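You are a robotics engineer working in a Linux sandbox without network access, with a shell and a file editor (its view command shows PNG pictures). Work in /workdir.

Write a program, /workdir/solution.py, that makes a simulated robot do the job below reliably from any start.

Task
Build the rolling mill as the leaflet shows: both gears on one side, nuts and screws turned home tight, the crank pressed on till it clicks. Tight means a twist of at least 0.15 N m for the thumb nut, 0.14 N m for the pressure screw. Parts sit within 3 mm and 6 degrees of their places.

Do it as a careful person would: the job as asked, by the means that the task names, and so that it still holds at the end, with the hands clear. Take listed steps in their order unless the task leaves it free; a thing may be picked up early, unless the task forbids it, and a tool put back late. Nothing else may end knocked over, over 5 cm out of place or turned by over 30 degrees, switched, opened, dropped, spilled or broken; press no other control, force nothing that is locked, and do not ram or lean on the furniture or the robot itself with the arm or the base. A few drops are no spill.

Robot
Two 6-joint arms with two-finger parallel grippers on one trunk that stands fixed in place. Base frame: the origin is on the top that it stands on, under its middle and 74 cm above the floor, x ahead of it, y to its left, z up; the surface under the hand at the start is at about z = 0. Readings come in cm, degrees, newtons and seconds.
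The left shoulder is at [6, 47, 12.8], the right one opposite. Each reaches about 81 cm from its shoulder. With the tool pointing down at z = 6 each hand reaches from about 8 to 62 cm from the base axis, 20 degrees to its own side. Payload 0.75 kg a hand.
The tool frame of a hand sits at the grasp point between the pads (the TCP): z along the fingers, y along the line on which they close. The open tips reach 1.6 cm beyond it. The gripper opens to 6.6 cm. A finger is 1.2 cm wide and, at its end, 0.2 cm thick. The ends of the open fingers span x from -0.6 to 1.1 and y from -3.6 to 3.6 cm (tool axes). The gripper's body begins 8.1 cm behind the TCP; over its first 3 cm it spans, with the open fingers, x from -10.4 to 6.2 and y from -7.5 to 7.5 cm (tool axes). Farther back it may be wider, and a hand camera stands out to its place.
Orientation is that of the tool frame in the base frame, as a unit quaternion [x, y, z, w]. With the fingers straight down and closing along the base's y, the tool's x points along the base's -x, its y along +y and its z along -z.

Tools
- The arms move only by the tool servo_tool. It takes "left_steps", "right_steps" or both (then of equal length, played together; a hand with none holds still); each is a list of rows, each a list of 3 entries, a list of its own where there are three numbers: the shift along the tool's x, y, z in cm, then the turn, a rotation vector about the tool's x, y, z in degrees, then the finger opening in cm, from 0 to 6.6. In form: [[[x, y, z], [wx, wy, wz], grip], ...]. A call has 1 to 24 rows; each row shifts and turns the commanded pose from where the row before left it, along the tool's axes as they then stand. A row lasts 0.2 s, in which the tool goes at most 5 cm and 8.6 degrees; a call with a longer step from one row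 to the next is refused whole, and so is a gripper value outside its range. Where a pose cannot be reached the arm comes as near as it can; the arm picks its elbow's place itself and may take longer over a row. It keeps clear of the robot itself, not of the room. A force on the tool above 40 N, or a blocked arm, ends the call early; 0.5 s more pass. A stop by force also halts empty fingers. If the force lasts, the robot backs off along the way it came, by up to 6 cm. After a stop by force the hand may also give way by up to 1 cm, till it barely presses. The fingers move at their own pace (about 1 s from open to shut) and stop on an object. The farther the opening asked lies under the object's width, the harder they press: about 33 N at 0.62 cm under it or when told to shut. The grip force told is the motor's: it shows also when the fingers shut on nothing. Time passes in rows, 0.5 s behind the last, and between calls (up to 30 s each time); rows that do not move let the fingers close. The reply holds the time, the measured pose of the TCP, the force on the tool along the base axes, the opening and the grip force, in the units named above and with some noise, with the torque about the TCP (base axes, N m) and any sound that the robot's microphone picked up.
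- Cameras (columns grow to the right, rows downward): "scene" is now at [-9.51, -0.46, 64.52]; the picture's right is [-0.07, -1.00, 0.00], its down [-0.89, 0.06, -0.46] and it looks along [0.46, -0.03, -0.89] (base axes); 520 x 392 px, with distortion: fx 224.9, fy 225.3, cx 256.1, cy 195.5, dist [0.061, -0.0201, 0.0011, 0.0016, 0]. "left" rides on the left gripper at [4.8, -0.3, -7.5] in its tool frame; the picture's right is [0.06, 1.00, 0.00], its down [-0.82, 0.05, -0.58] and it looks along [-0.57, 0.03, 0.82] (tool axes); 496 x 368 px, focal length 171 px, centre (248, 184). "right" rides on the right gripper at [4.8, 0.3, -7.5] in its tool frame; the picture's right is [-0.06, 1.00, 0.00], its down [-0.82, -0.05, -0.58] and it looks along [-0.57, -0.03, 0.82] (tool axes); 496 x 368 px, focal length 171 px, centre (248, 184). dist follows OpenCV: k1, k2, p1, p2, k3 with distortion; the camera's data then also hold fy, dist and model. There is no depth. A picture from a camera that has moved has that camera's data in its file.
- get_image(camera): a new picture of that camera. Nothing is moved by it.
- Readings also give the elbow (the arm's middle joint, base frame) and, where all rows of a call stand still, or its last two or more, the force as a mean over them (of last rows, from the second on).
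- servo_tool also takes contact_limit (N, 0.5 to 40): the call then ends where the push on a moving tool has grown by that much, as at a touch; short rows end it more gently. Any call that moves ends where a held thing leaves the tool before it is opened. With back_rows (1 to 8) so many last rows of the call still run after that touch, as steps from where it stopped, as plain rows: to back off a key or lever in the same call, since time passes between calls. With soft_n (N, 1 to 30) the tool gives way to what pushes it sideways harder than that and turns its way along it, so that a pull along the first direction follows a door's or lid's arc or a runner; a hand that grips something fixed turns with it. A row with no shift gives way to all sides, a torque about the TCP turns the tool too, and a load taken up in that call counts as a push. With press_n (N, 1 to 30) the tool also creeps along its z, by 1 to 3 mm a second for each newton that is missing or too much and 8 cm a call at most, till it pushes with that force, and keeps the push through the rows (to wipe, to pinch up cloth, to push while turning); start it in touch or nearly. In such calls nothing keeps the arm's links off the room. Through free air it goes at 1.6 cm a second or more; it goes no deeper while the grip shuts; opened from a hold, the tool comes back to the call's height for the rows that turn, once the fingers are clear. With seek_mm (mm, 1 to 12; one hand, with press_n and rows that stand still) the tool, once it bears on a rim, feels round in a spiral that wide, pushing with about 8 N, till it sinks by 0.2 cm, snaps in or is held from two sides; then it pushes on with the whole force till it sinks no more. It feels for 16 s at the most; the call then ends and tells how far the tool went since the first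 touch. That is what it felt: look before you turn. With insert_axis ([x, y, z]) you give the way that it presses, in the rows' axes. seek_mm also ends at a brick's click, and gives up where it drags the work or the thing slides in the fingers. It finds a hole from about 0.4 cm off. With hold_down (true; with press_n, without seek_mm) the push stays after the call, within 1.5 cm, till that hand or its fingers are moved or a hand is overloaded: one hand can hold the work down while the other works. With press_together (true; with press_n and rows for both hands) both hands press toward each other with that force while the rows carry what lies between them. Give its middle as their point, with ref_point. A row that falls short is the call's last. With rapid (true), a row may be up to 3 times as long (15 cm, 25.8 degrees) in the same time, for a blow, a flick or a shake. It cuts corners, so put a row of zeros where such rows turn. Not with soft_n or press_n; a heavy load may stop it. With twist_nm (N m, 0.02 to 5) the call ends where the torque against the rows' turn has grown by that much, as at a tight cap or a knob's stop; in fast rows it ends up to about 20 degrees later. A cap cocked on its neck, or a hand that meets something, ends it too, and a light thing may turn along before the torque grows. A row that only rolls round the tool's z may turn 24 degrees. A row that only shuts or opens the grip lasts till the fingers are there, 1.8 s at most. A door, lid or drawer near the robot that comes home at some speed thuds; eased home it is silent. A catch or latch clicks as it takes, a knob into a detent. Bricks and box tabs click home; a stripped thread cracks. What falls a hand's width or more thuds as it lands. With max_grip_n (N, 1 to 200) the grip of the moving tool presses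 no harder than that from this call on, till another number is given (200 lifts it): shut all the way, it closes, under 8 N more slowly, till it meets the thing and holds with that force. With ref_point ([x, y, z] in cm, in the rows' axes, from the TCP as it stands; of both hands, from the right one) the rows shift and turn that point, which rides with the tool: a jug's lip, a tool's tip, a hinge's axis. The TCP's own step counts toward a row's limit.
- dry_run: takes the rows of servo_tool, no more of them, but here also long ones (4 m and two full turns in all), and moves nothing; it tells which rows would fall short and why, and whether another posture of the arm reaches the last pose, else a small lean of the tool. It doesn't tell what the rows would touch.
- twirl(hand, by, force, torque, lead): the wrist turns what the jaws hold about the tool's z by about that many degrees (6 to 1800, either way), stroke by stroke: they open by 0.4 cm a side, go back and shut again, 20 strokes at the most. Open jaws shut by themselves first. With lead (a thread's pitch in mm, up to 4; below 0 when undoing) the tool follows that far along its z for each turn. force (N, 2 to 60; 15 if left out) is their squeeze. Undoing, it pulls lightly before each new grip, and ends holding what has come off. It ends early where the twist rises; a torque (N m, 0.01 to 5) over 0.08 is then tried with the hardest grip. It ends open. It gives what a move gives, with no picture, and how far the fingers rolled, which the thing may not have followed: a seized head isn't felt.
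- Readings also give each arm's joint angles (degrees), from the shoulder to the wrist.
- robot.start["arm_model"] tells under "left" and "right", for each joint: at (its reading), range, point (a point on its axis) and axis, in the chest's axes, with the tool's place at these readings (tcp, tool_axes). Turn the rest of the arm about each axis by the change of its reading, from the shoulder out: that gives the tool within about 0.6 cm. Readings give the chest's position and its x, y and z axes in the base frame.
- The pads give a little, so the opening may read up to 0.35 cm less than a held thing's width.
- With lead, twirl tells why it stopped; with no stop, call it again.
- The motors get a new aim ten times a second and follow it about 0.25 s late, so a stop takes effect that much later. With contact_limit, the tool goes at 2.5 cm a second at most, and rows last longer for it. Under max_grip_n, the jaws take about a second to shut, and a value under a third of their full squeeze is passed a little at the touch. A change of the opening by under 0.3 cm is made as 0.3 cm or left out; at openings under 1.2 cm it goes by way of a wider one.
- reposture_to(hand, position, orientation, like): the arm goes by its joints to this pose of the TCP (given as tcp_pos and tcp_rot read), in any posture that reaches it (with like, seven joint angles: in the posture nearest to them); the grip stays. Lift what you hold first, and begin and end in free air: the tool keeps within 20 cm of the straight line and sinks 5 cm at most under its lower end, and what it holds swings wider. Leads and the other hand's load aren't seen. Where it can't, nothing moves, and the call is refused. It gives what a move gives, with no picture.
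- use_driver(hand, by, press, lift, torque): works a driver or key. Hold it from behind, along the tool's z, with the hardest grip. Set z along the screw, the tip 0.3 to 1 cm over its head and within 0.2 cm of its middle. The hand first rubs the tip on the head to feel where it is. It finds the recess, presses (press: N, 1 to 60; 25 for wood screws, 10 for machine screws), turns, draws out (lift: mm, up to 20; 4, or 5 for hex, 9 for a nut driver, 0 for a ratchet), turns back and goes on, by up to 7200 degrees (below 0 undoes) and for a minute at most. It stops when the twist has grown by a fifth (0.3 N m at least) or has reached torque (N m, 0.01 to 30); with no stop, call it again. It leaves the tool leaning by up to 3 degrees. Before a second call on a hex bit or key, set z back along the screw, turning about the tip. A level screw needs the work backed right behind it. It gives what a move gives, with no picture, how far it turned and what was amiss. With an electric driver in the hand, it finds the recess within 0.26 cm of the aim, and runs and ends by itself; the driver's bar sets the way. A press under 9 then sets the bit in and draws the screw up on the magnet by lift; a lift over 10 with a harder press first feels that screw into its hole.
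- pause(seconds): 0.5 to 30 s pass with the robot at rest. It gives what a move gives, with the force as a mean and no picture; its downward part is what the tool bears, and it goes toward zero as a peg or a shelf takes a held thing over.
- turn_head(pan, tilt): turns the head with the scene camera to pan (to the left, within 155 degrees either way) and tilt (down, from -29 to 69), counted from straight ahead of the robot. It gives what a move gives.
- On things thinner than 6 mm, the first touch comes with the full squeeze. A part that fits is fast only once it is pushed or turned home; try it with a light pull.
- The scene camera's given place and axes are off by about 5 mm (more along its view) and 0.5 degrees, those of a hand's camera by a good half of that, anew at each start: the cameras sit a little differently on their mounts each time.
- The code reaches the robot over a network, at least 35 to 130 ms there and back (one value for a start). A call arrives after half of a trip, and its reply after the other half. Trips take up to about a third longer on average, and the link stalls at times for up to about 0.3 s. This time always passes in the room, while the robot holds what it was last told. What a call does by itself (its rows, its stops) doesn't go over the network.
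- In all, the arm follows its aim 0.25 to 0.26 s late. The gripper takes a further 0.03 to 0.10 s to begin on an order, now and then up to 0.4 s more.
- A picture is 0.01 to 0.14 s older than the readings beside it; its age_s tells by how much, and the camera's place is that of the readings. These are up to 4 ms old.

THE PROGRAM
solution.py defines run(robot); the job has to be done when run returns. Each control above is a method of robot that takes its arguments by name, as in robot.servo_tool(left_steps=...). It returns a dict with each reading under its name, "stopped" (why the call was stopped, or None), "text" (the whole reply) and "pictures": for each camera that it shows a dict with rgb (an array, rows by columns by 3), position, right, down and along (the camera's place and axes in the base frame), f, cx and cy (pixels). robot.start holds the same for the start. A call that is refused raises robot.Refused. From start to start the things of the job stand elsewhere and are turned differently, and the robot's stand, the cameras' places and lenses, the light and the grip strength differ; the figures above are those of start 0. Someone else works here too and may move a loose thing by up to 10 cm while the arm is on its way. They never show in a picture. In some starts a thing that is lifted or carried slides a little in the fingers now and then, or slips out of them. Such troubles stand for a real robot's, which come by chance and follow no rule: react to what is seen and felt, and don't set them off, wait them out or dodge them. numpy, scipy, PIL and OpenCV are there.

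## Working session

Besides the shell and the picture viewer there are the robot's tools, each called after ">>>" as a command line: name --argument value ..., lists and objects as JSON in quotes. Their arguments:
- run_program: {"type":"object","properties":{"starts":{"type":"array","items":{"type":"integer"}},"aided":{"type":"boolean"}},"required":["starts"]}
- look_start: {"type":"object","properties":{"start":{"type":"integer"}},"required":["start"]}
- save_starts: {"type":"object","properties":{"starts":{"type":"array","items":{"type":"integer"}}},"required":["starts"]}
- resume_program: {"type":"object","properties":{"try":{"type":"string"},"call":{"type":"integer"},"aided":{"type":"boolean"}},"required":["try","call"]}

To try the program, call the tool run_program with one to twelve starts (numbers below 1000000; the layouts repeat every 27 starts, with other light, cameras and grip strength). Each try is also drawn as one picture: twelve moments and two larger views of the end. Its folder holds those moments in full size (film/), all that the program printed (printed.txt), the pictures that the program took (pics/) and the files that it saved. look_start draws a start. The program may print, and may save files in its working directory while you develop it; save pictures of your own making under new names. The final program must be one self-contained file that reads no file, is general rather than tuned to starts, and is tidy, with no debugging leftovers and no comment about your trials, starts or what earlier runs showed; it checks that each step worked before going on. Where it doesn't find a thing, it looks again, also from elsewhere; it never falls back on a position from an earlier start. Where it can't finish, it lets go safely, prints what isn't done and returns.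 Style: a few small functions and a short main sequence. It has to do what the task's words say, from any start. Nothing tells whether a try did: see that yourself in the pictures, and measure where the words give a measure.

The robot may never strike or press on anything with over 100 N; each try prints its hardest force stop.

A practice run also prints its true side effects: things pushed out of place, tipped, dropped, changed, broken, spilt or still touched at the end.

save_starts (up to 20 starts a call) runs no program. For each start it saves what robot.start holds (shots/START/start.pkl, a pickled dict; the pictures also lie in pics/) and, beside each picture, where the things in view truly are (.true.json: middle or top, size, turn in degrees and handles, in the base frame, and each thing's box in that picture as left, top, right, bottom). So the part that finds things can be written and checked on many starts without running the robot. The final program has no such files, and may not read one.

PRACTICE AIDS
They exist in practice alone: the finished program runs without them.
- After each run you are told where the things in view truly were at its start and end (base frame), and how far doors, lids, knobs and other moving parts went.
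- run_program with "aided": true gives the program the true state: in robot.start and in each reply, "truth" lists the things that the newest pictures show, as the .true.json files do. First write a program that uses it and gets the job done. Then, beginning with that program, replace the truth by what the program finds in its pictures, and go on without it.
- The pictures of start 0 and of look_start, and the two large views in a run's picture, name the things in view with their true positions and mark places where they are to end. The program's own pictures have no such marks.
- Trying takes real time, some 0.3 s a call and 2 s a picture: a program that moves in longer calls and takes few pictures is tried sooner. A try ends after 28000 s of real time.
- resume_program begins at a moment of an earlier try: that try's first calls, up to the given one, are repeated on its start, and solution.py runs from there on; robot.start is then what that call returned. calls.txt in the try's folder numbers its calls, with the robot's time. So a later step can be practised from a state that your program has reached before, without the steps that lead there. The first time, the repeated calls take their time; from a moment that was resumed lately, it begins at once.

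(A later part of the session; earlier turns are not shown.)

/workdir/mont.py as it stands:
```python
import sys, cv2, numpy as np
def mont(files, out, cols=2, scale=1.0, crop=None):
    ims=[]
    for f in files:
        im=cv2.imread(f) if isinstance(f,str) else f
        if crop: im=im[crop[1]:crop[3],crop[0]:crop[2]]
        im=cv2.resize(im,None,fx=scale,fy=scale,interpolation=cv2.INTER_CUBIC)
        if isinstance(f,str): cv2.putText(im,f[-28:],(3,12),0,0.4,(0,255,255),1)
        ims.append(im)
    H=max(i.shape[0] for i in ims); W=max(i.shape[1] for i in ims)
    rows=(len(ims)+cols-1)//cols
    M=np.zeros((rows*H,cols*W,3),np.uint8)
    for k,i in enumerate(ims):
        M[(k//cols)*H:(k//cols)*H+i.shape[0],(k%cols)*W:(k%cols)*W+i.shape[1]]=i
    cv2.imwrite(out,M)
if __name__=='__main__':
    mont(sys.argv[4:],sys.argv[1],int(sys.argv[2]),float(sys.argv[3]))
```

```bash
cd /workdir; python3 -c "
import json,pickle
for i in list(range(12,27)):
    t=json.load(open('shots/%d/pics/000_scene.true.json'%i))
    d={}
    for o in t['things']:
        d.setdefault(o['name'],[]).append('%s y%d t%d'%(o['centre'],o['yaw'],o['tilt']))
    print(i)
    for k,v in d.items():
        if 'board' in k or 'leaf' in k: continue
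        print('  ',k.split()[-1],'; '.join(v).replace(', ',','))
for i in range(40):
    t=json.load(open('shots/%d/pics/000_scene.true.json'%i))
    for o in t['things']:
        if 'frame' in o['name']: print(i,o)
"; python3 -c "
from mont import mont
mont(['shots/%d/pics/000_scene.png'%i for i in range(10,27)],'v/b.png',4,1.4,(90,110,430,320))
"
```

```text
12
   bearing [3.6,-17.1,2.5] y-117 t0; [2.9,-23.1,2.5] y147 t0; [4.1,-31.7,2.5] y-81 t0; [14.8,-11.4,2.3] y39 t16
   block [11.8,-23.0,1.9] y-90 t0; [9.9,-28.0,1.9] y-2 t0
   roller [6.1,23.5,2.9] y-63 t90
   roller [12.4,25.3,2.9] y-65 t90
   bridge [19.4,32.3,1.7] y93 t0
   nut [3.3,-11.6,1.0] y61 t37; [17.9,-21.0,1.5] y90 t0
   screw [33.2,-27.4,1.5] y-87 t90; [25.9,-20.9,2.3] y-64 t90
   crank [21.5,-29.2,2.0] y0 t90
13
   bearing [3.4,-14.8,2.5] y139 t0; [6.5,-23.8,2.5] y-92 t0; [6.2,-30.5,2.5] y-92 t0; [18.3,-16.4,2.5] y-152 t0
   block [12.0,-25.7,1.9] y87 t0; [14.6,-36.2,1.3] y-165 t41
   roller [3.5,19.8,2.9] y-58 t90
   roller [9.8,21.7,2.9] y-60 t90
   bridge [18.3,25.5,1.7] y90 t0
   nut [8.6,-11.6,0.7] y-6 t0; [19.4,-22.2,1.5] y88 t0
   screw [25.7,-17.2,3.8] y88 t0; [25.5,-23.6,3.8] y88 t0
   crank [22.8,-30.6,2.0] y-2 t90
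14
   bearing [5.9,-14.1,2.5] y65 t0; [3.9,-22.3,2.5] y-130 t0; [5.1,-30.7,2.5] y-11 t0; [11.8,-16.2,2.5] y-90 t0
   block [13.2,-22.3,1.9] y135 t0; [12.5,-35.0,1.3] y162 t41
   roller [5.2,20.7,2.9] y-64 t90
   roller [11.4,22.8,2.9] y-65 t90
   bridge [19.3,33.6,1.7] y164 t8
   nut [21.7,-11.7,1.1] y-29 t44; [17.9,-21.0,1.5] y90 t0
   screw [34.7,-27.5,1.5] y2 t90; [24.8,-20.0,1.9] y154 t76
   crank [21.5,-29.2,2.0] y0 t90
15
   bearing [5.8,-20.1,2.5] y179 t0; [4.8,-26.1,2.5] y-103 t0; [18.3,-22.3,2.5] y69 t0; [23.9,-10.6,2.1] y103 t20
   block [11.8,-23.0,1.9] y-90 t0; [11.8,-29.8,1.9] y-90 t0
   roller [6.5,23.7,2.9] y-57 t90
   roller [13.0,24.6,2.9] y-61 t90
   bridge [22.0,23.8,1.7] y-91 t0
   nut [16.1,-14.1,1.5] y9 t0; [2.7,-34.9,1.1] y4 t90
   screw [25.8,-16.2,2.3] y64 t90; [24.0,-22.2,3.8] y90 t0
   crank [21.5,-29.2,2.0] y0 t90
   frame [17.5,2.0,8.9] y-90 t0
16
   bearing [6.0,-17.1,2.5] y-88 t0; [6.2,-25.3,2.5] y178 t0; [6.4,-30.7,2.5] y-88 t0; [12.1,-15.3,2.5] y-137 t0
   block [13.2,-26.4,1.9] y146 t0; [12.2,-32.9,1.9] y-44 t0
   roller [2.0,24.5,2.9] y-74 t90
   roller [8.5,25.4,2.9] y-75 t90
   bridge [18.5,30.3,1.7] y-137 t0
   nut [0.3,-12.3,0.7] y144 t0; [19.0,-21.5,1.5] y92 t0
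   screw [24.9,-16.1,3.8] y92 t0; [25.1,-22.5,3.8] y92 t0
   crank [22.9,-29.6,2.0] y2 t90
17
   bearing [8.4,-11.8,2.4] y-137 t21; [11.1,-28.5,2.5] y92 t0; [3.1,-32.4,2.5] y137 t0; [0.4,-20.7,2.2] y-92 t19
   block [13.0,-23.7,1.9] y69 t0; [11.7,-35.3,1.3] y-155 t41
   roller [3.8,21.9,2.9] y50 t90
   roller [9.7,24.7,2.9] y39 t90
   bridge [20.7,19.4,1.7] y-161 t0
   nut [15.8,-17.2,1.5] y-154 t0; [6.3,-21.4,1.5] y111 t0
   screw [25.4,-12.8,1.5] y113 t67; [31.4,-24.8,1.5] y111 t90
   crank [21.5,-29.2,2.0] y0 t90
18
   bearing [5.8,-15.1,2.5] y40 t0; [5.0,-23.0,2.5] y-90 t0; [13.4,-35.2,2.1] y-66 t26; [11.8,-16.2,2.5] y-90 t0
   block [11.8,-23.0,1.9] y-90 t0; [3.3,-30.2,1.9] y83 t0
   roller [7.6,22.1,2.9] y-46 t90
   roller [13.0,25.8,2.9] y-48 t90
   bridge [20.1,33.9,1.7] y59 t0
   nut [15.1,-11.6,1.0] y19 t40; [19.9,-23.1,1.5] y-93 t0
   screw [24.0,-13.5,2.3] y106 t90; [39.2,-27.9,1.5] y46 t90
   crank [21.5,-29.2,2.0] y0 t90
19
   bearing [2.0,-17.7,2.5] y94 t0; [5.1,-24.2,2.5] y-87 t0; [5.4,-31.0,2.5] y-87 t0; [10.9,-13.6,2.5] y-87 t0
   block [10.2,-22.4,1.9] y163 t0; [11.0,-30.0,1.9] y67 t0
   roller [6.1,24.2,2.9] y-40 t90
   roller [12.1,26.9,2.9] y-44 t90
   bridge [21.0,28.8,1.7] y-74 t0
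   nut [4.5,-12.7,1.0] y17 t35; [17.9,-21.5,1.5] y93 t0
   screw [23.7,-16.0,3.8] y93 t0; [24.0,-22.4,3.8] y93 t0
   crank [21.9,-29.6,2.0] y3 t90
20
   bearing [0.9,-16.5,2.2] y-6 t19; [6.9,-24.7,2.5] y-83 t0; [5.1,-29.8,2.5] y67 t0; [17.4,-13.1,2.5] y86 t0
   block [13.6,-23.8,1.9] y-83 t0; [15.1,-33.5,1.9] y-41 t0
   roller [3.3,20.1,2.9] y-63 t90
   roller [9.6,22.0,2.9] y-65 t90
   bridge [19.0,27.0,1.7] y-104 t0
   nut [8.3,-20.1,1.5] y4 t0; [19.4,-21.1,1.5] y97 t0
   screw [24.9,-15.2,3.8] y97 t0; [25.6,-21.6,3.8] y97 t0
   crank [24.0,-28.9,2.0] y7 t90
21
   bearing [1.8,-19.9,2.5] y110 t0; [3.3,-25.4,2.5] y149 t0; [4.9,-33.7,2.5] y57 t0; [11.3,-10.4,1.3] y-89 t90
   block [9.0,-23.5,1.9] y104 t0; [13.6,-31.6,1.9] y-158 t0
   roller [4.5,20.0,2.9] y-72 t90
   roller [10.9,21.2,2.9] y-74 t90
   bridge [20.7,27.0,1.7] y78 t0
   nut [18.9,-16.7,1.5] y133 t0; [17.9,-21.7,1.5] y92 t0
   screw [23.8,-16.3,3.8] y92 t0; [24.1,-22.7,3.8] y92 t0
   crank [21.8,-29.9,2.0] y2 t90
22
   bearing [3.7,-13.0,2.5] y-146 t0; [9.7,-21.3,2.5] y114 t0; [5.3,-27.4,2.5] y-179 t0; [12.7,-12.8,2.5] y51 t0
   block [12.3,-28.0,1.9] y6 t0; [9.5,-34.9,1.1] y-84 t0
   roller [3.2,21.5,2.9] y-54 t90
   roller [9.1,24.3,2.9] y-56 t90
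   bridge [17.7,30.8,1.7] y-155 t0
   nut [3.2,-19.1,1.5] y105 t0; [15.9,-22.3,1.5] y76 t0
   screw [25.5,-15.5,3.8] y90 t0; [25.5,-21.9,3.8] y90 t0
   crank [23.0,-28.9,2.0] y0 t90
23
   bearing [-0.3,-32.7,2.1] y-11 t20; [3.8,-23.9,2.5] y-147 t0; [18.9,-21.6,2.5] y27 t0; [18.1,-14.0,2.5] y60 t0
   block [11.1,-21.1,1.9] y29 t0; [6.6,-31.7,1.9] y15 t0
   roller [6.6,24.7,2.9] y-78 t90
   roller [13.2,25.3,2.9] y-79 t90
   bridge [23.7,33.7,1.7] y-84 t8
   nut [10.2,-11.0,1.1] y-172 t90; [9.3,-25.9,1.5] y88 t0
   screw [37.9,-23.1,1.5] y112 t90; [24.5,-19.9,1.8] y135 t77
   crank [21.5,-29.2,2.0] y0 t90
24
   bearing [2.0,-12.6,2.5] y-140 t0; [5.0,-23.0,2.5] y-90 t0; [3.4,-30.9,2.5] y175 t0; [14.4,-9.4,1.3] y-85 t90
   block [11.8,-23.0,1.9] y-90 t0; [12.4,-27.6,1.9] y-5 t0
   roller [3.2,21.9,2.9] y-69 t90
   roller [9.6,23.5,2.9] y-70 t90
   bridge [18.4,31.2,1.7] y126 t0
   nut [17.1,-17.4,1.5] y41 t0; [7.7,-34.5,1.0] y9 t33
   screw [22.4,-20.9,2.3] y148 t90; [43.0,-23.3,1.5] y-94 t90
   crank [21.5,-29.2,2.0] y0 t90
   frame [17.5,2.0,8.9] y-90 t0
25
   bearing [5.5,-17.2,2.5] y-88 t0; [5.8,-24.0,2.5] y-88 t0; [5.8,-31.8,2.5] y-154 t0; [11.9,-13.9,2.5] y3 t0
   block [12.6,-23.8,1.9] y-88 t0; [12.4,-33.5,1.9] y102 t0
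   roller [10.1,22.7,2.9] y-57 t90
   roller [16.1,25.5,2.9] y-59 t90
   bridge [23.0,34.3,1.7] y120 t0
   nut [21.8,-15.3,1.5] y51 t0; [18.6,-21.5,1.5] y92 t0
   screw [25.9,-14.4,1.9] y152 t76; [24.8,-22.5,3.8] y92 t0
   crank [22.5,-29.6,2.0] y2 t90
26
   bearing [3.7,-17.9,2.5] y-47 t0; [5.0,-23.0,2.5] y-90 t0; [4.7,-28.6,2.5] y101 t0; [13.2,-13.2,2.5] y43 t0
   block [12.2,-21.2,1.9] y-88 t0; [11.8,-29.8,1.9] y-90 t0
   roller [5.1,23.1,2.9] y-7 t90
   roller [11.7,23.5,2.9] y-23 t90
   bridge [20.7,16.8,1.7] y-68 t0
   nut [17.9,-15.5,1.5] y90 t0; [17.9,-21.0,1.5] y90 t0
   screw [35.7,-25.6,1.5] y-118 t90; [25.6,-21.2,2.3] y-78 t90
   crank [21.5,-29.2,2.0] y0 t90
2 {'name': 'mill frame', 'centre': [17.5, 2.0, 8.9], 'size': [13.2, 15.0, 17.8], 'yaw': -90.0, 'tilt': 0, 'foot_top_z': [0.0, 17.8], 'box': [240, 184, 287, 244]}
4 {'name': 'mill frame', 'centre': [17.5, 2.0, 8.9], 'size': [13.2, 15.0, 17.8], 'yaw': -90.0, 'tilt': 0, 'foot_top_z': [0.0, 17.8], 'box': [240, 149, 286, 209]}
15 {'name': 'mill frame', 'centre': [17.5, 2.0, 8.9], 'size': [13.2, 15.0, 17.8], 'yaw': -90.0, 'tilt': 0, 'foot_top_z': [0.0, 17.8], 'box': [232, 146, 277, 208]}
24 {'name': 'mill frame', 'centre': [17.5, 2.0, 8.9], 'size': [13.2, 15.0, 17.8], 'yaw': -90.0, 'tilt': 0, 'foot_top_z': [0.0, 17.8], 'box': [240, 162, 290, 226]}
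27 {'name': 'mill frame', 'centre': [17.5, 2.0, 8.9], 'size': [13.2, 15.0, 17.8], 'yaw': -90.0, 'tilt': 0, 'foot_top_z': [0.0, 17.8], 'box': [242, 146, 293, 211]}
28 {'name': 'mill frame', 'centre': [17.5, 2.0, 8.9], 'size': [13.2, 15.0, 17.8], 'yaw': -90.0, 'tilt': 0, 'foot_top_z': [0.0, 17.8], 'box': [183, 140, 249, 219]}
36 {'name': 'mill frame', 'centre': [17.5, 2.0, 8.9], 'size': [13.2, 15.0, 17.8], 'yaw': -90.0, 'tilt': 0, 'foot_top_z': [0.0, 17.8], 'box': [225, 153, 276, 222]}
```

View /workdir/runs/003_start1/pics/000_scene.png

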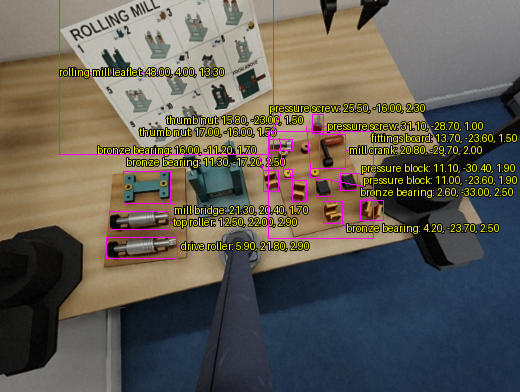

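View /workdir/v/b.png

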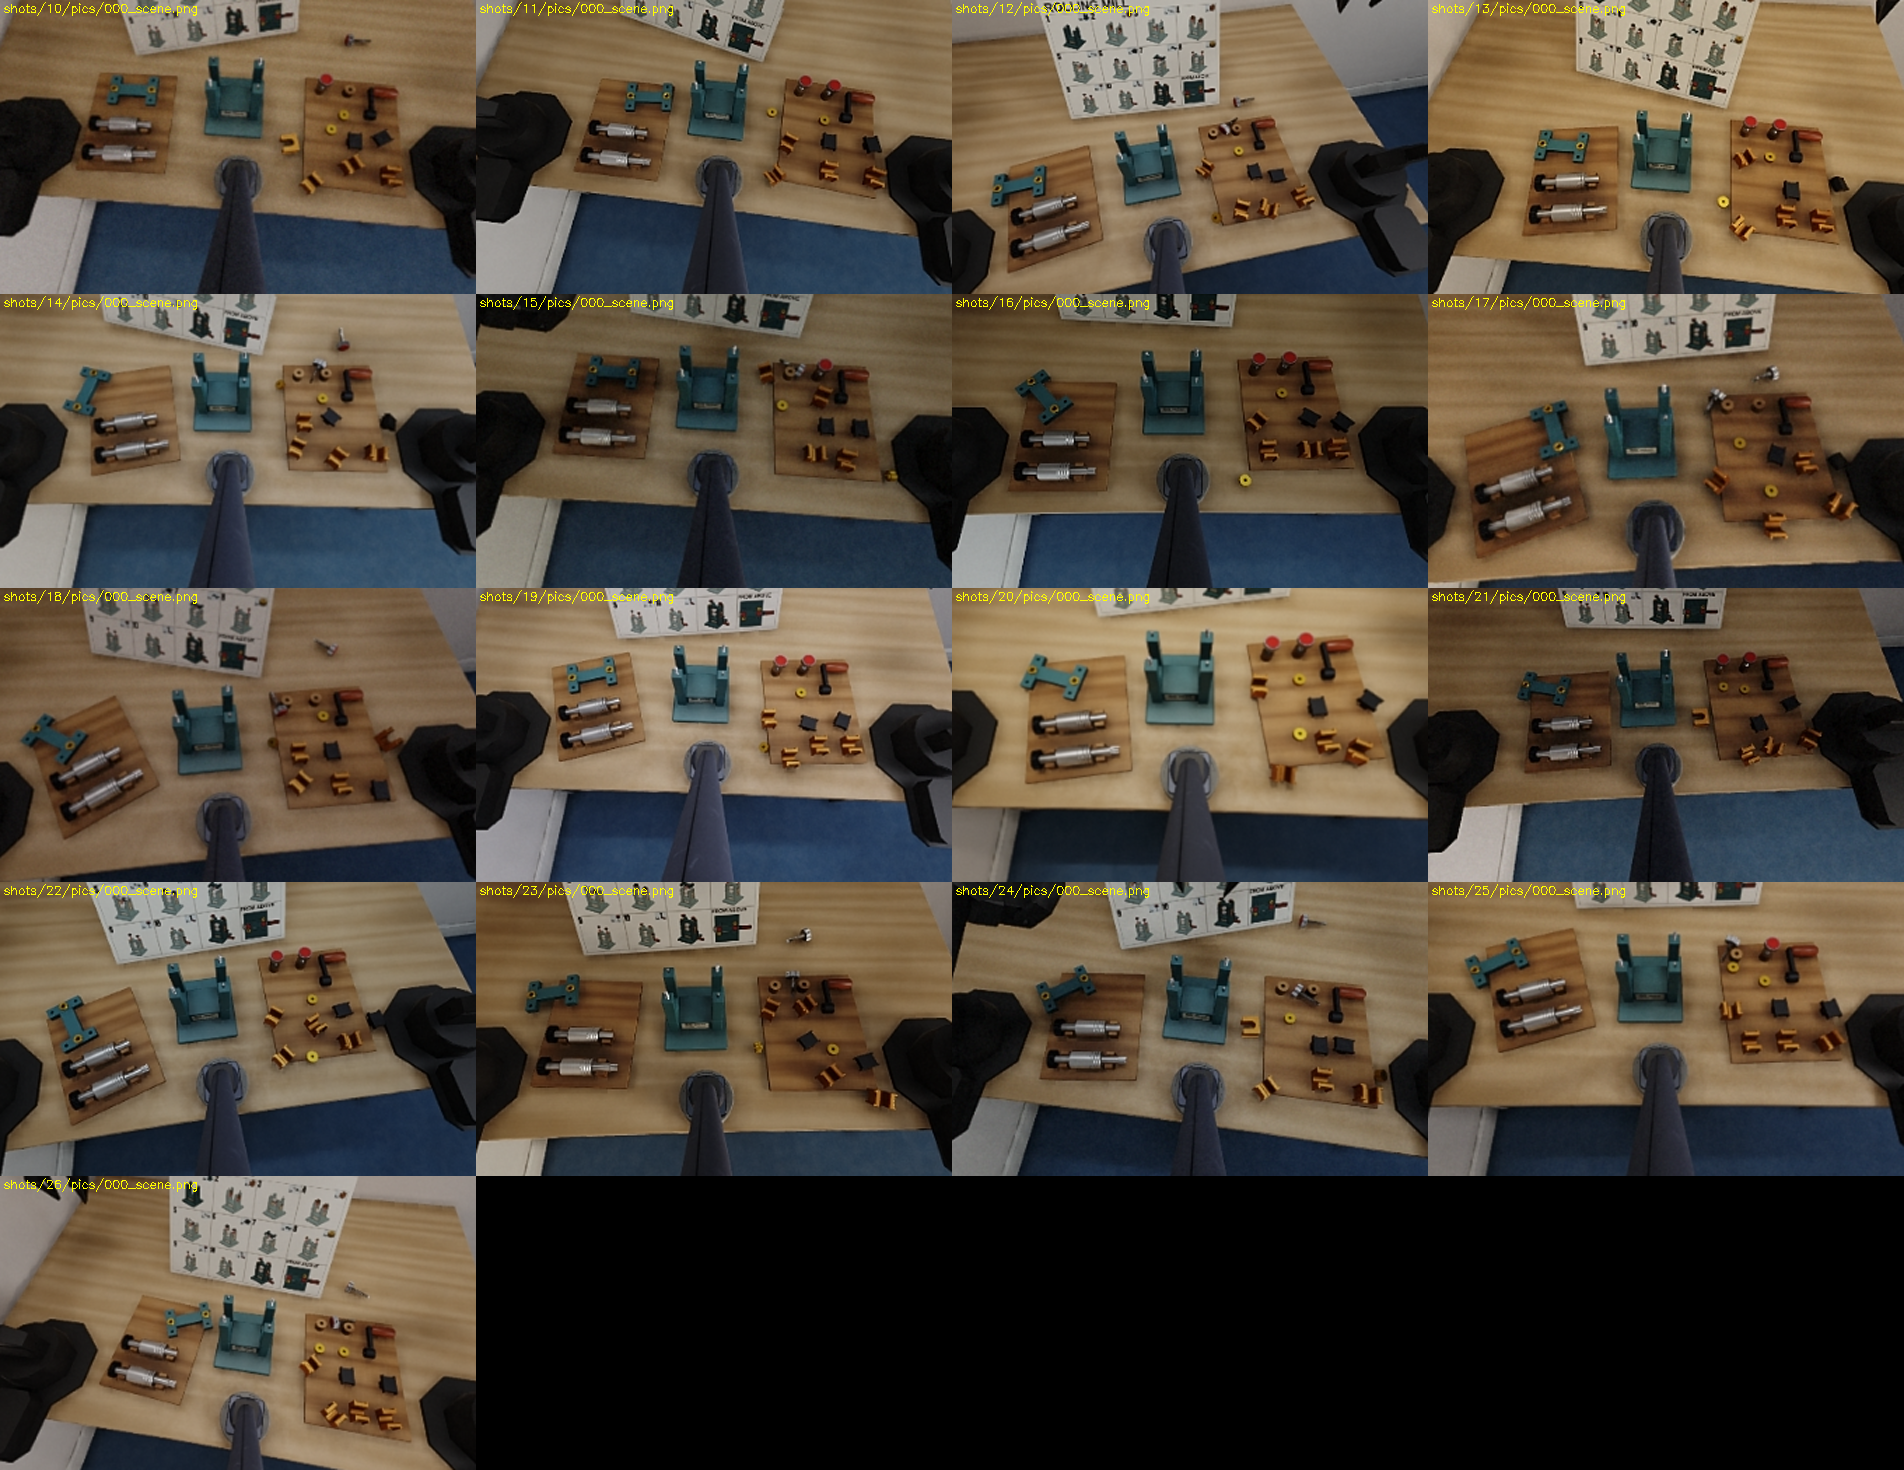

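```bash
cd /workdir; cat > solution.py <<'E'
import numpy as np, time, os, pickle
from scipy.spatial.transform import Rotation as Rot
def pose(r,h):
    return np.array(r[h+'_tcp_pos'],float), Rot.from_quat(r[h+'_tcp_rot']).as_matrix()
DOWN=np.diag([-1.,1,-1])
def ori(yaw=0,pitch=0,roll=0):
    return Rot.from_euler('ZYX',[yaw,-pitch,roll],degrees=True).as_matrix()@DOWN
class A:
    def __init__(s,robot):
        s.robot=robot; s.r=robot.start
    def go(s,h,p,R,g=6.6,step=3,**kw):
        p0,R0=pose(s.r,h); p=np.array(p,float)
        rv=Rot.from_matrix(R0.T@R).as_rotvec()
        n=int(max(1,np.ceil(np.linalg.norm(p-p0)/step),np.ceil(np.degrees(np.linalg.norm(rv))/8)))
        rows=[]
        for i in range(n):
            Ri=R0@Rot.from_rotvec(rv*i/n).as_matrix()
            rows.append([list(Ri.T@(p-p0)/n),list(np.degrees(rv)/n),g])
        for i in range(0,n,24):
            t=time.time()
            s.r=s.robot.servo_tool(**{h+'_steps':rows[i:i+24]},**kw)
            print('call',round(time.time()-t,2),list(s.r['pictures']),s.r['stopped'])
        p1,R1=pose(s.r,h)
        print(h,p,'err',np.round(p1-p,2),np.round(Rot.from_matrix(R1@R.T).as_rotvec(degrees=True),2),s.r[h+'_joint angles'],s.r[h+'_force'])
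def run(robot):
    print(os.getcwd(),os.listdir('.'),[a for a in dir(robot) if a[0]!='_'])
    a=A(robot)
    print(robot.start.keys())
    a.go('left',[30,25,32],ori(0,30))
    print(a.r['text'])
    for (x,y,z) in [(39,24,22),(41,15,22),(43,6,22),(33,23,13),(35,14,14),(37,5,14)]:
        a.go('left',[x-3,y,z],ori(10,25))
        t=time.time(); r=robot.get_image(camera='left'); print('img',time.time()-t)
    print(r['text'])
    print(r.keys())
E
```

```text
(no output)
```

>>> run_program --starts '[0]'

```text
start 0: the program ran to its end; ended at 12 s after 13 calls; force stops 0; side effects: none; picture: runs/004_start0/film.png
truly, at the start (base frame, cm): bronze bearing middle [3.0, -18.0, 2.5], turned 123.0 degrees; bronze bearing middle [5.0, -23.0, 2.5], turned -90.0 degrees; bronze bearing middle [3.8, -28.0, 2.5], turned 127.0 degrees; bronze bearing middle [11.8, -16.2, 2.5], turned -90.0 degrees; pressure block middle [11.8, -23.0, 1.9], turned -90.0 degrees; pressure block middle [11.8, -29.8, 1.9], turned -90.0 degrees; drive roller middle [6.4, 23.2, 2.9], turned -76.0 degrees; top roller middle [12.9, 24.2, 2.9], turned -77.0 degrees; mill bridge middle [23.6, 32.9, 1.7], turned -148.0 degrees; thumb nut middle [19.2, -11.2, 0.7], turned 139.0 degrees; pressure screw middle [24.2, -12.4, 2.3], turned 168.0 degrees; thumb nut middle [17.9, -21.0, 1.5], turned 90.0 degrees; pressure screw middle [23.9, -17.8, 2.3], turned 145.0 degrees; mill crank middle [21.5, -29.2, 2.0], turned 0.0 degrees; rolling mill leaflet middle [46.7, 14.4, 13.3], turned -76.0 degrees; fittings board middle [14.5, -23.0, 1.5], turned -90.0 degrees
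truly, at the end (base frame, cm): bronze bearing middle [3.0, -18.0, 2.5], turned 123.0 degrees; bronze bearing middle [5.0, -23.0, 2.5], turned -90.0 degrees; bronze bearing middle [3.8, -28.0, 2.5], turned 127.0 degrees; bronze bearing middle [11.8, -16.2, 2.5], turned -90.0 degrees; pressure block middle [11.8, -23.0, 1.9], turned -90.0 degrees; pressure block middle [11.8, -29.8, 1.9], turned -90.0 degrees; drive roller middle [6.4, 23.2, 2.9], turned -76.0 degrees; top roller middle [12.9, 24.2, 2.9], turned -77.0 degrees; mill bridge middle [23.6, 32.9, 1.7], turned -148.0 degrees; thumb nut middle [19.2, -11.2, 0.7], turned 139.0 degrees; pressure screw middle [24.2, -12.4, 2.3], turned 168.0 degrees; thumb nut middle [17.9, -21.0, 1.5], turned 90.0 degrees; pressure screw middle [23.9, -17.8, 2.3], turned 145.0 degrees; mill crank middle [21.5, -29.2, 2.0], turned 0.0 degrees; rolling mill leaflet middle [46.7, 14.4, 13.3], turned -76.0 degrees; mill frame middle [17.5, 2.0, 8.9], turned -90.0 degrees
/workdir/runs/004_start0 ['.link', 'solution.py', 'printed.txt', 'pics'] ['Refused', 'start']
dict_keys(['stopped', 'text', 't', 'left_tcp_pos', 'left_tcp_rot', 'left_force', 'left_moment', 'left_opening', 'left_grip_force', 'left_joint angles', 'left_elbow', 'right_tcp_pos', 'right_tcp_rot', 'right_force', 'right_moment', 'right_opening', 'right_grip_force', 'right_joint angles', 'right_elbow', 'chest position', 'chest axes', 'head pan, tilt', 'pictures', 'arm_model'])
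call 0.54 [] None
left [30. 25. 32.] err [-0.31  0.12 -0.31] [ 0.67 -0.02 -0.29] [58.1, -17.8, 0.0, 96.7, -25.4, 85.1, 56.2] [-1.4, 2.9, -3.1]
t: 2.4
left_tcp_pos: [29.69, 25.12, 31.69]
left_tcp_rot: [0.004, 0.966, 0.005, 0.259]
left_force: [-1.4, 2.9, -3.1]
left_moment: [-0.11, 0.01, -0.06]
left_opening: 6.6
left_grip_force: 0.1
left_joint angles: [58.1, -17.8, 0.0, 96.7, -25.4, 85.1, 56.2]
left_elbow: [4.1, 49.98, 43.19]
right_tcp_pos: [26.0, -32.84, 36.59]
right_tcp_rot: [0.0, 1.0, -0.003, -0.005]
right_force: [0.2, 0.1, 1.6]
right_moment: [-0.03, 0.0, 0.01]
right_opening: 6.6
right_grip_force: 0.0
right_joint angles: [35.3, -15.3, 0.0, 79.1, 0.0, 117.0, 35.3]
right_elbow: [4.19, -48.21, 43.3]
left joints allow a turn about the tool's z of: [230.0, -110.0]
chest position: [0.01, -0.01, 12.81]
chest axes: [[1.0, 0.0, 0.0], [0.0, 1.0, 0.0], [0.0, 0.0, 1.0]]
head pan, tilt: [-4.0, 62.8]
call 0.33 [] None
left [36. 24. 22.] err [ 0.31 -0.13  0.96] [-0.18 -0.88  0.17] [48.5, -5.9, 0.0, 100.3, -22.6, 72.5, 63.0] [0.5, -0.1, 2.2]
img 0.356142520904541
call 0.33 [] None
left [38. 15. 22.] err [-0.14  0.13 -0.82] [0.17 0.54 0.16] [54.6, 10.0, 0.0, 83.8, -22.7, 76.6, 68.1] [-4.5, 5.5, -2.7]
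img 0.40618276596069336
call 0.35 [] None
left [40.  6. 22.] err [0.16 0.01 0.07] [0.1  0.31 0.02] [58.6, 29.9, 0.0, 51.7, -22.9, 89.1, 67.0] [-4.4, 9.1, -3.4]
img 0.2769629955291748
call 0.47 [] None
left [30. 23. 13.] err [ 0.03 -0.26 -0.17] [ 0.2  -0.04  0.27] [58.6, -5.8, 0.0, 120.1, -27.4, 59.4, 81.7] [2.3, -4.9, 0.5]
img 0.269012451171875
call 0.3 [] None
left [32. 14. 14.] err [-0.13  0.37  0.01] [ 0.14 -0.49 -0.34] [62.9, 7.6, 0.0, 101.2, -26.7, 65.6, 82.6] [-2.5, 4.2, -1.3]
img 0.3576481342315674
call 0.31 [] None
left [34.  5. 14.] err [0.19 0.12 0.09] [-0.16  0.18  0.19] [65.3, 25.2, 0.0, 74.7, -24.8, 74.8, 80.9] [-2.0, 6.9, -2.1]
img 0.26598453521728516
taken
dict_keys(['stopped', 'text', 'taken', 'pictures'])
```

```bash
cd /workdir; ls -la runs/004_start0 runs/004_start0/*/; cat runs/004_start0/calls.txt | cut -c1-200; cat runs/004_start0/pics/*3*.json; python3 -c "
from mont import mont; import glob,cv2
fs=sorted(glob.glob('runs/004_start0/pics/*left.png'))[1:]
mont([cv2.rotate(cv2.imread(f),cv2.ROTATE_180) for f in fs],'v/a.png',2,2)
"
```

```text
runs/004_start0:
total 900
drwxr-xr-x 4 agent agent   4096 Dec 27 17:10 .
drwxr-xr-x 4 agent agent   4096 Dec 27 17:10 ..
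-rw-r--r-- 1 agent agent    249 Jan  1  1970 calls.txt
drwxr-xr-x 2 agent agent   4096 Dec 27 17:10 film
-rw-r--r-- 1 agent agent 891750 Jan  1  1970 film.png
drwxr-xr-x 2 agent agent   4096 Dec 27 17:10 pics
-rw-r--r-- 1 agent agent   2410 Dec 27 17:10 printed.txt
-rw-r--r-- 1 agent agent   1635 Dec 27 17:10 solution.py

runs/004_start0/film/:
total 2480
drwxr-xr-x 2 agent agent   4096 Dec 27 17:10 .
drwxr-xr-x 4 agent agent   4096 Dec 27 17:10 ..
-rw-r--r-- 1 agent agent 221394 Jan  1  1970 00_0s.png
-rw-r--r-- 1 agent agent 221394 Jan  1  1970 01_0s.png
-rw-r--r-- 1 agent agent 203702 Jan  1  1970 02_5s.png
-rw-r--r-- 1 agent agent 203702 Jan  1  1970 03_5s.png
-rw-r--r-- 1 agent agent 203702 Jan  1  1970 04_5s.png
-rw-r--r-- 1 agent agent 203702 Jan  1  1970 05_5s.png
-rw-r--r-- 1 agent agent 201808 Jan  1  1970 06_11s.png
-rw-r--r-- 1 agent agent 201808 Jan  1  1970 07_11s.png
-rw-r--r-- 1 agent agent 201808 Jan  1  1970 08_11s.png
-rw-r--r-- 1 agent agent 201808 Jan  1  1970 09_11s.png
-rw-r--r-- 1 agent agent 217170 Jan  1  1970 10_12s.png
-rw-r--r-- 1 agent agent 217170 Jan  1  1970 11_12s.png

runs/004_start0/pics/:
total 2292
drwxr-xr-x 2 agent agent   4096 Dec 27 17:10 .
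drwxr-xr-x 4 agent agent   4096 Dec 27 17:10 ..
-rw-r--r-- 1 agent agent    192 Jan  1  1970 000_left.json
-rw-r--r-- 1 agent agent 234844 Jan  1  1970 000_left.png
-rw-r--r-- 1 agent agent    197 Jan  1  1970 000_right.json
-rw-r--r-- 1 agent agent 272256 Jan  1  1970 000_right.png
-rw-r--r-- 1 agent agent    272 Jan  1  1970 000_scene.json
-rw-r--r-- 1 agent agent 313430 Jan  1  1970 000_scene.png
-rw-r--r-- 1 agent agent    195 Jan  1  1970 003_left.json
-rw-r--r-- 1 agent agent 245393 Jan  1  1970 003_left.png
-rw-r--r-- 1 agent agent    195 Jan  1  1970 006_left.json
-rw-r--r-- 1 agent agent 245374 Jan  1  1970 006_left.png
-rw-r--r-- 1 agent agent    194 Jan  1  1970 008_left.json
-rw-r--r-- 1 agent agent 242319 Jan  1  1970 008_left.png
-rw-r--r-- 1 agent agent    196 Jan  1  1970 010_left.json
-rw-r--r-- 1 agent agent 242503 Jan  1  1970 010_left.png
-rw-r--r-- 1 agent agent    193 Jan  1  1970 013_left.json
-rw-r--r-- 1 agent agent 243886 Jan  1  1970 013_left.png
-rw-r--r-- 1 agent agent    194 Jan  1  1970 015_left.json
-rw-r--r-- 1 agent agent 242381 Jan  1  1970 015_left.png
1 2.4 s servo_tool
2 3.8 s servo_tool
3 3.9 s get_image
4 5.2 s servo_tool
5 5.3 s get_image
6 7.0 s servo_tool
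7 7.0 s get_image
8 9.2 s servo_tool
9 9.3 s get_image
10 10.7 s servo_tool
11 10.8 s get_image
12 12.2 s servo_tool
13 12.3 s get_image
{"position": [28.94, 22.33, 27.68], "right": [-0.2283, 0.973, -0.0343], "down": [0.4684, 0.1407, 0.8723], "along": [0.8535, 0.1831, -0.4879], "f": 171.1, "cx": 248.0, "cy": 184.0, "age_s": 0.023}{"position": [24.54, 12.82, 18.8], "right": [-0.2212, 0.9748, -0.0261], "down": [0.4745, 0.131, 0.8705], "along": [0.852, 0.1801, -0.4916], "f": 171.1, "cx": 248.0, "cy": 184.0, "age_s": 0.022}
```

View /workdir/v/a.png

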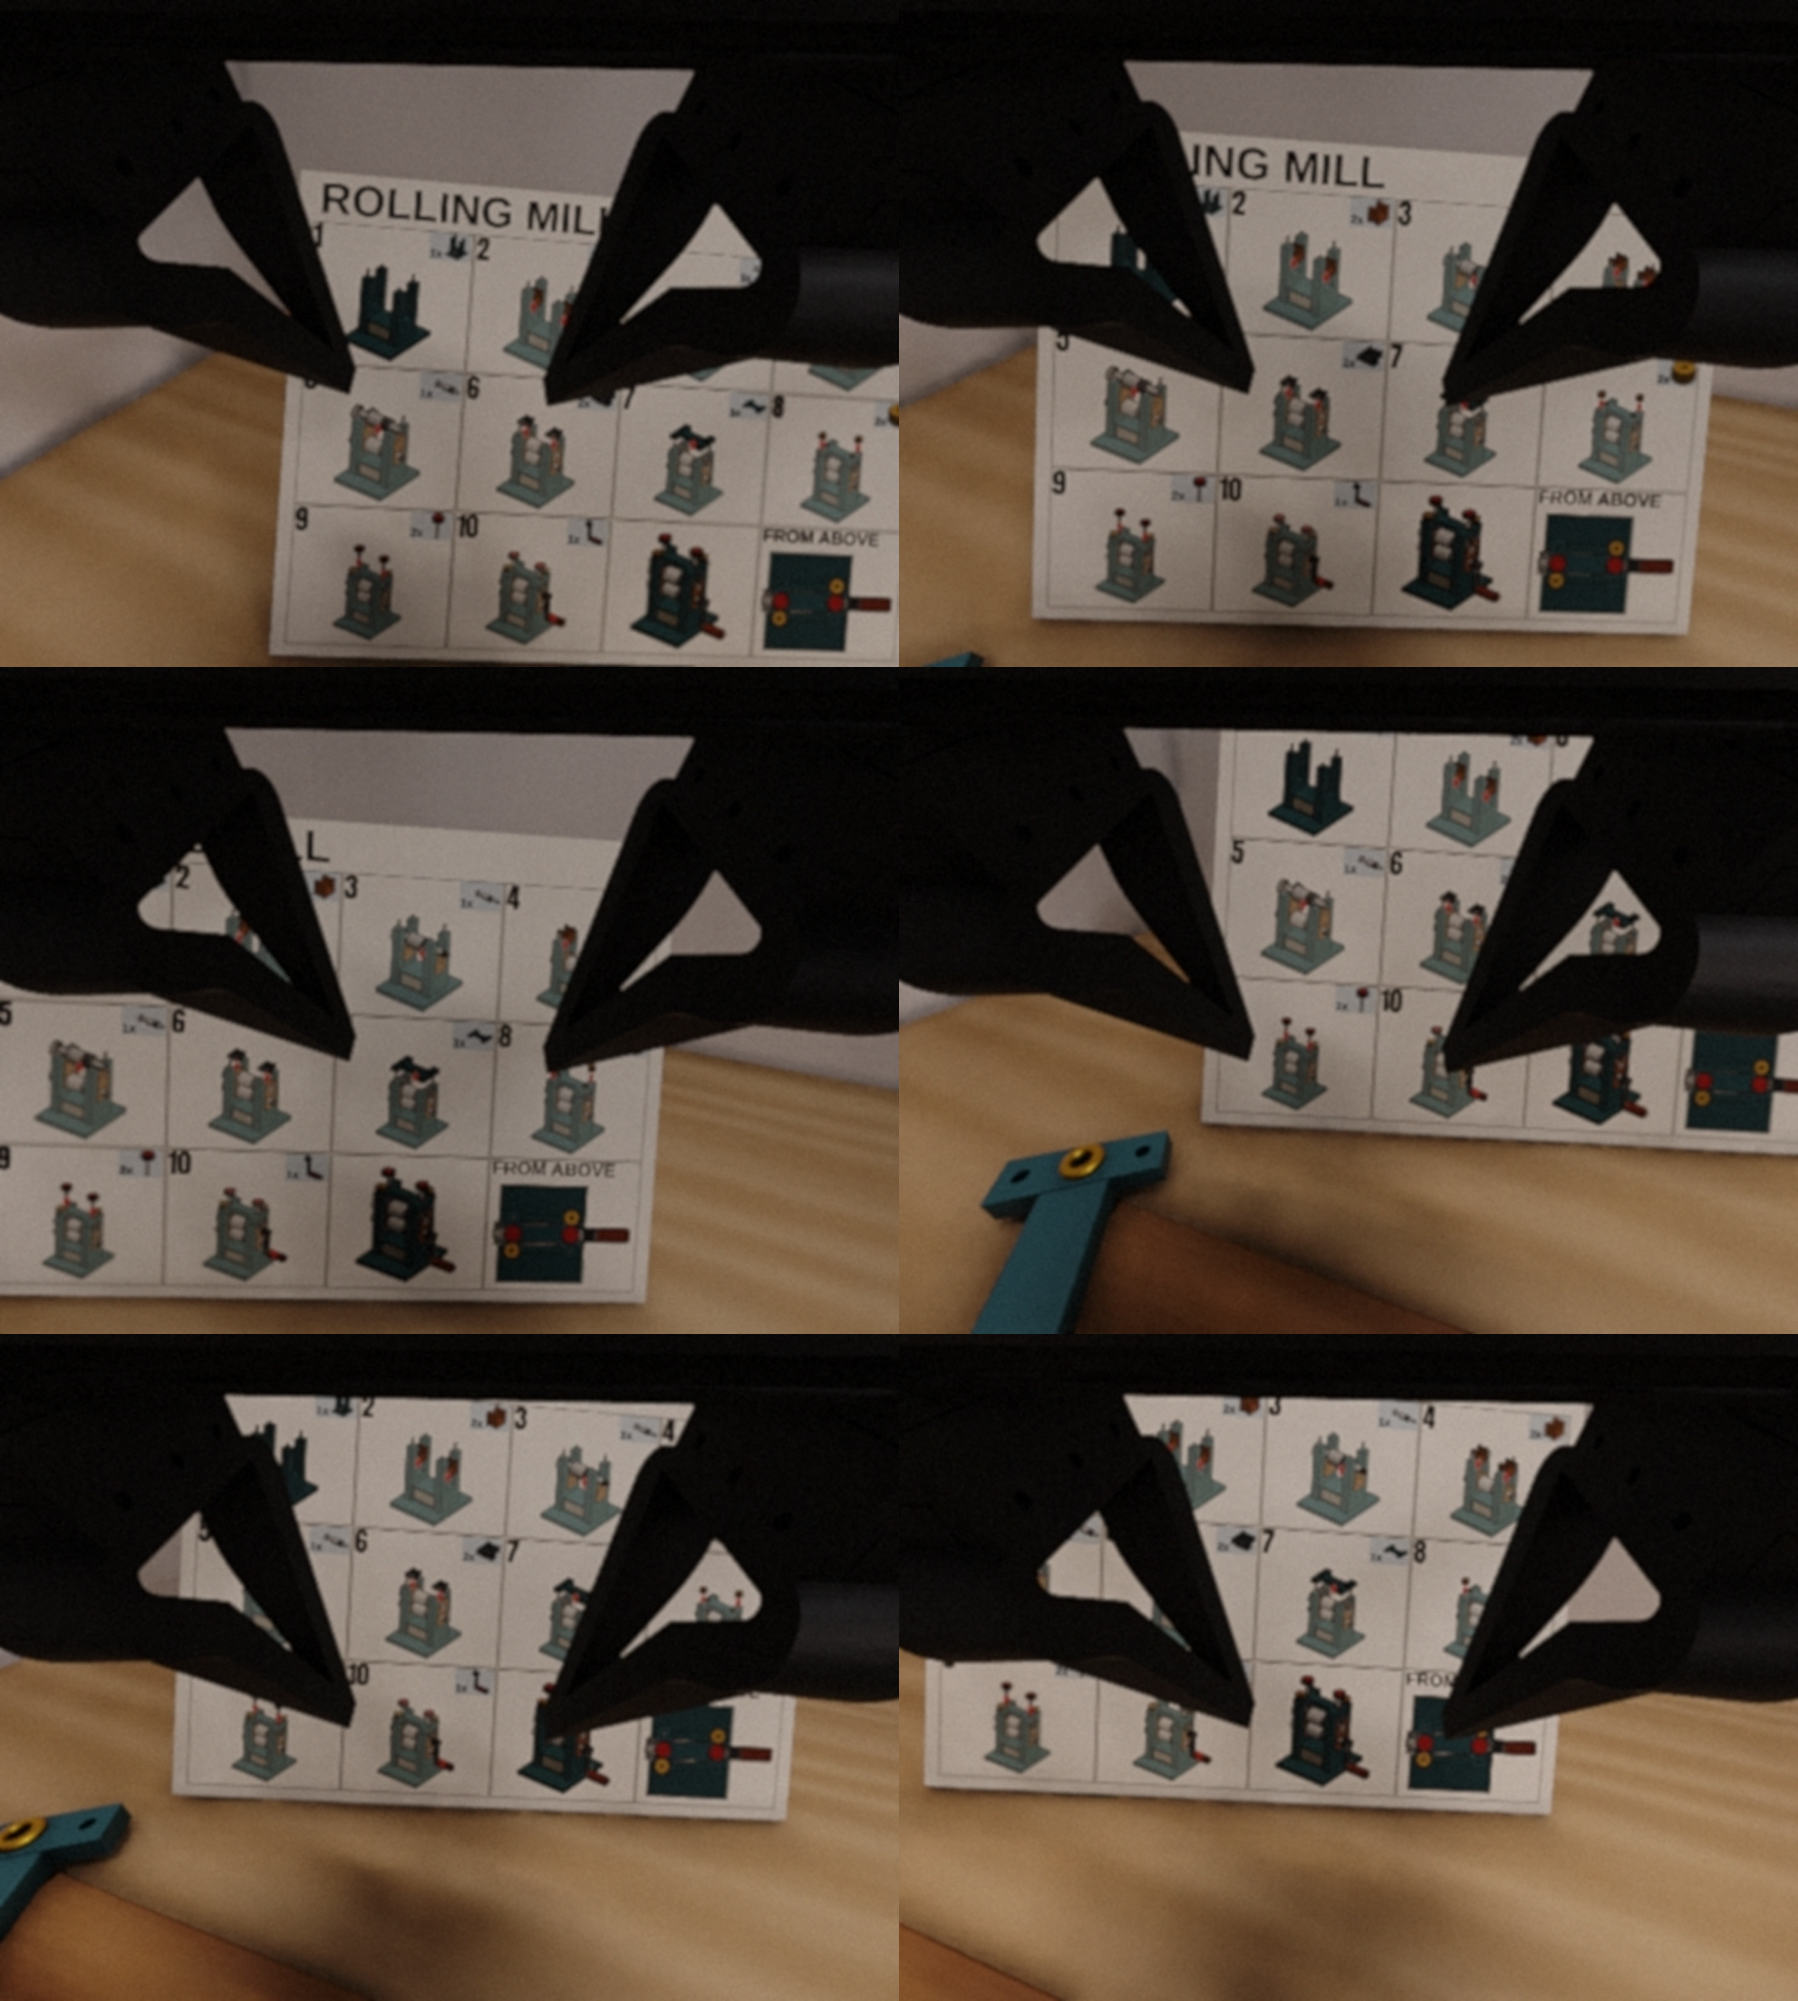

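View /workdir/runs/004_start0/film.png

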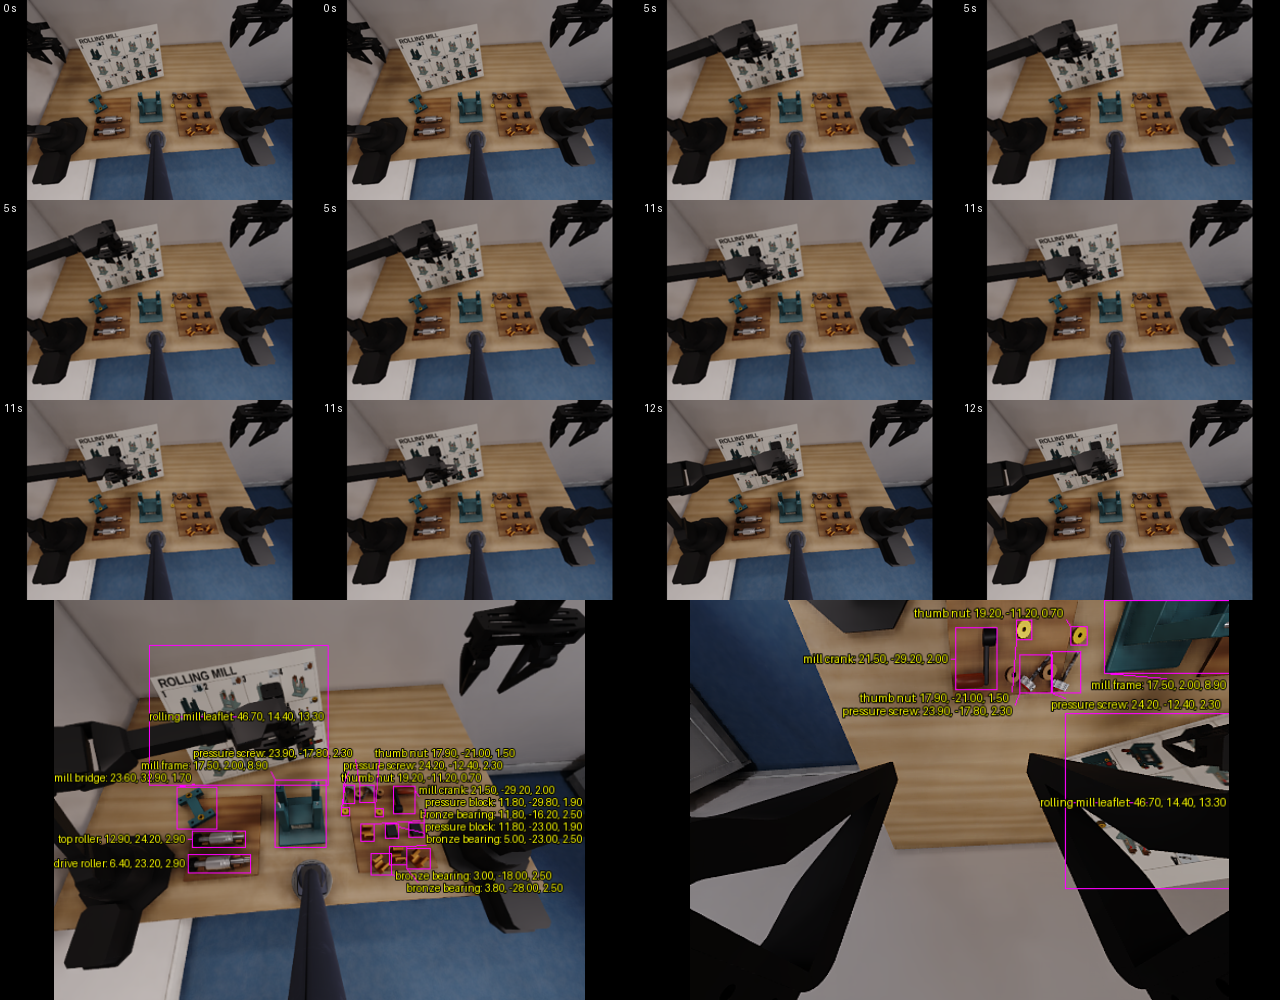

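```bash
cd /workdir; cat > explib.py <<'E'
import numpy as np, time, os, pickle
from scipy.spatial.transform import Rotation as Rot
def pose(r,h):
    return np.array(r[h+'_tcp_pos'],float), Rot.from_quat(r[h+'_tcp_rot']).as_matrix()
DOWN=np.diag([-1.,1,-1])
def ori(yaw=0,pitch=0,roll=0):
    return Rot.from_euler('ZYX',[yaw,-pitch,roll],degrees=True).as_matrix()@DOWN
class A:
    def __init__(s,robot):
        s.robot=robot; s.r=robot.start; s.cmd={h:pose(s.r,h) for h in('left','right')}; s.log=[]; s.g={'left':6.6,'right':6.6}
    def go(s,h,p,R,g=None,step=3,quiet=False,**kw):
        if g is None: g=s.g[h]
        s.g[h]=g
        p0,R0=s.cmd[h]; p=np.array(p,float)
        rv=Rot.from_matrix(R0.T@R).as_rotvec()
        n=int(max(1,np.ceil(np.linalg.norm(p-p0)/step),np.ceil(np.degrees(np.linalg.norm(rv))/8)))
        rows=[]
        for i in range(n):
            Ri=R0@Rot.from_rotvec(rv*i/n).as_matrix()
            rows.append([list(Ri.T@(p-p0)/n),list(np.degrees(rv)/n),g])
        for i in range(0,n,24):
            s.r=s.robot.servo_tool(**{h+'_steps':rows[i:i+24]},**kw)
            if s.r['stopped']: print('STOP',s.r['stopped']); break
        s.cmd[h]=(p,R)
        p1,R1=pose(s.r,h)
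        if not quiet: print(h,p,'err',np.round(p1-p,2),np.round(Rot.from_matrix(R1@R.T).as_rotvec(degrees=True),2),s.r[h+'_joint angles'],s.r[h+'_force'],s.r[h+'_opening'])
    def pic(s,c,tag=''):
        r=s.robot.get_image(camera=c)
        s.log.append(dict(cam=c,tag=tag,pic=r['pictures'][c],r={k:v for k,v in s.r.items() if k!='pictures'},truth=r.get('truth'),cmd=dict(s.cmd)))
    def save(s): pickle.dump(s.log,open('log.pkl','wb'))
E
cat > e1.py <<'E'
def run(robot):
    a=A(robot)
    a.go('left',[30,40,30],ori(0,0))
    h='right'
    for p,o in [([14,-22,16],(0,0)),([13,-16.2,8],(0,0)),([13,-23,7],(0,0)),([8,-23,8],(0,0)),([22,-29,7],(0,0)),([25,-16,8],(0,0)),([20,-21,6],(0,0)),
                ([20,-29,9],(90,0)),([20,-27,7],(90,20)),([12,-15,7],(90,0)),([12,-22,7],(90,10)),([18,-14,26],(90,0)),([17.5,-8,14],(90,30)),([17.5,-7,10],(90,50)),([17.5,-7,20],(90,20)),([17.5,-4,24],(90,0)),([17.5,3,22],(90,0)),
                ([17.5,2,22],(45,0)),([19,2,22],(0,0)),([19,-2.5,21],(0,0)),([12,2,22],(0,0)),([22,2,22],(135,0)),([24,2,24],(180,0))]:
        a.go(h,p,ori(*o)); a.pic(h)
    a.go(h,[24,-25,28],ori(90))
    a.go(h,[28,-35,28],ori(0))
    h='left'
    for p,o in [([20,25,18],(0,0)),([24,33,8],(0,0)),([24,33,8],(-58,0)),([14,24,8],(0,0)),([8,23,8],(0,0)),([8,17,8],(0,0)),([8,29,8],(0,0)),([9,29,8],(-90,10)),([20,25,25],(-90,0)),([17.5,11,14],(-90,30)),([17.5,11,20],(-90,20)),([17.5,2,22],(-90,0))]:
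        a.go(h,p,ori(*o)); a.pic(h)
    a.save()
E
cat explib.py e1.py > solution.py
```

```text
(no output)
```

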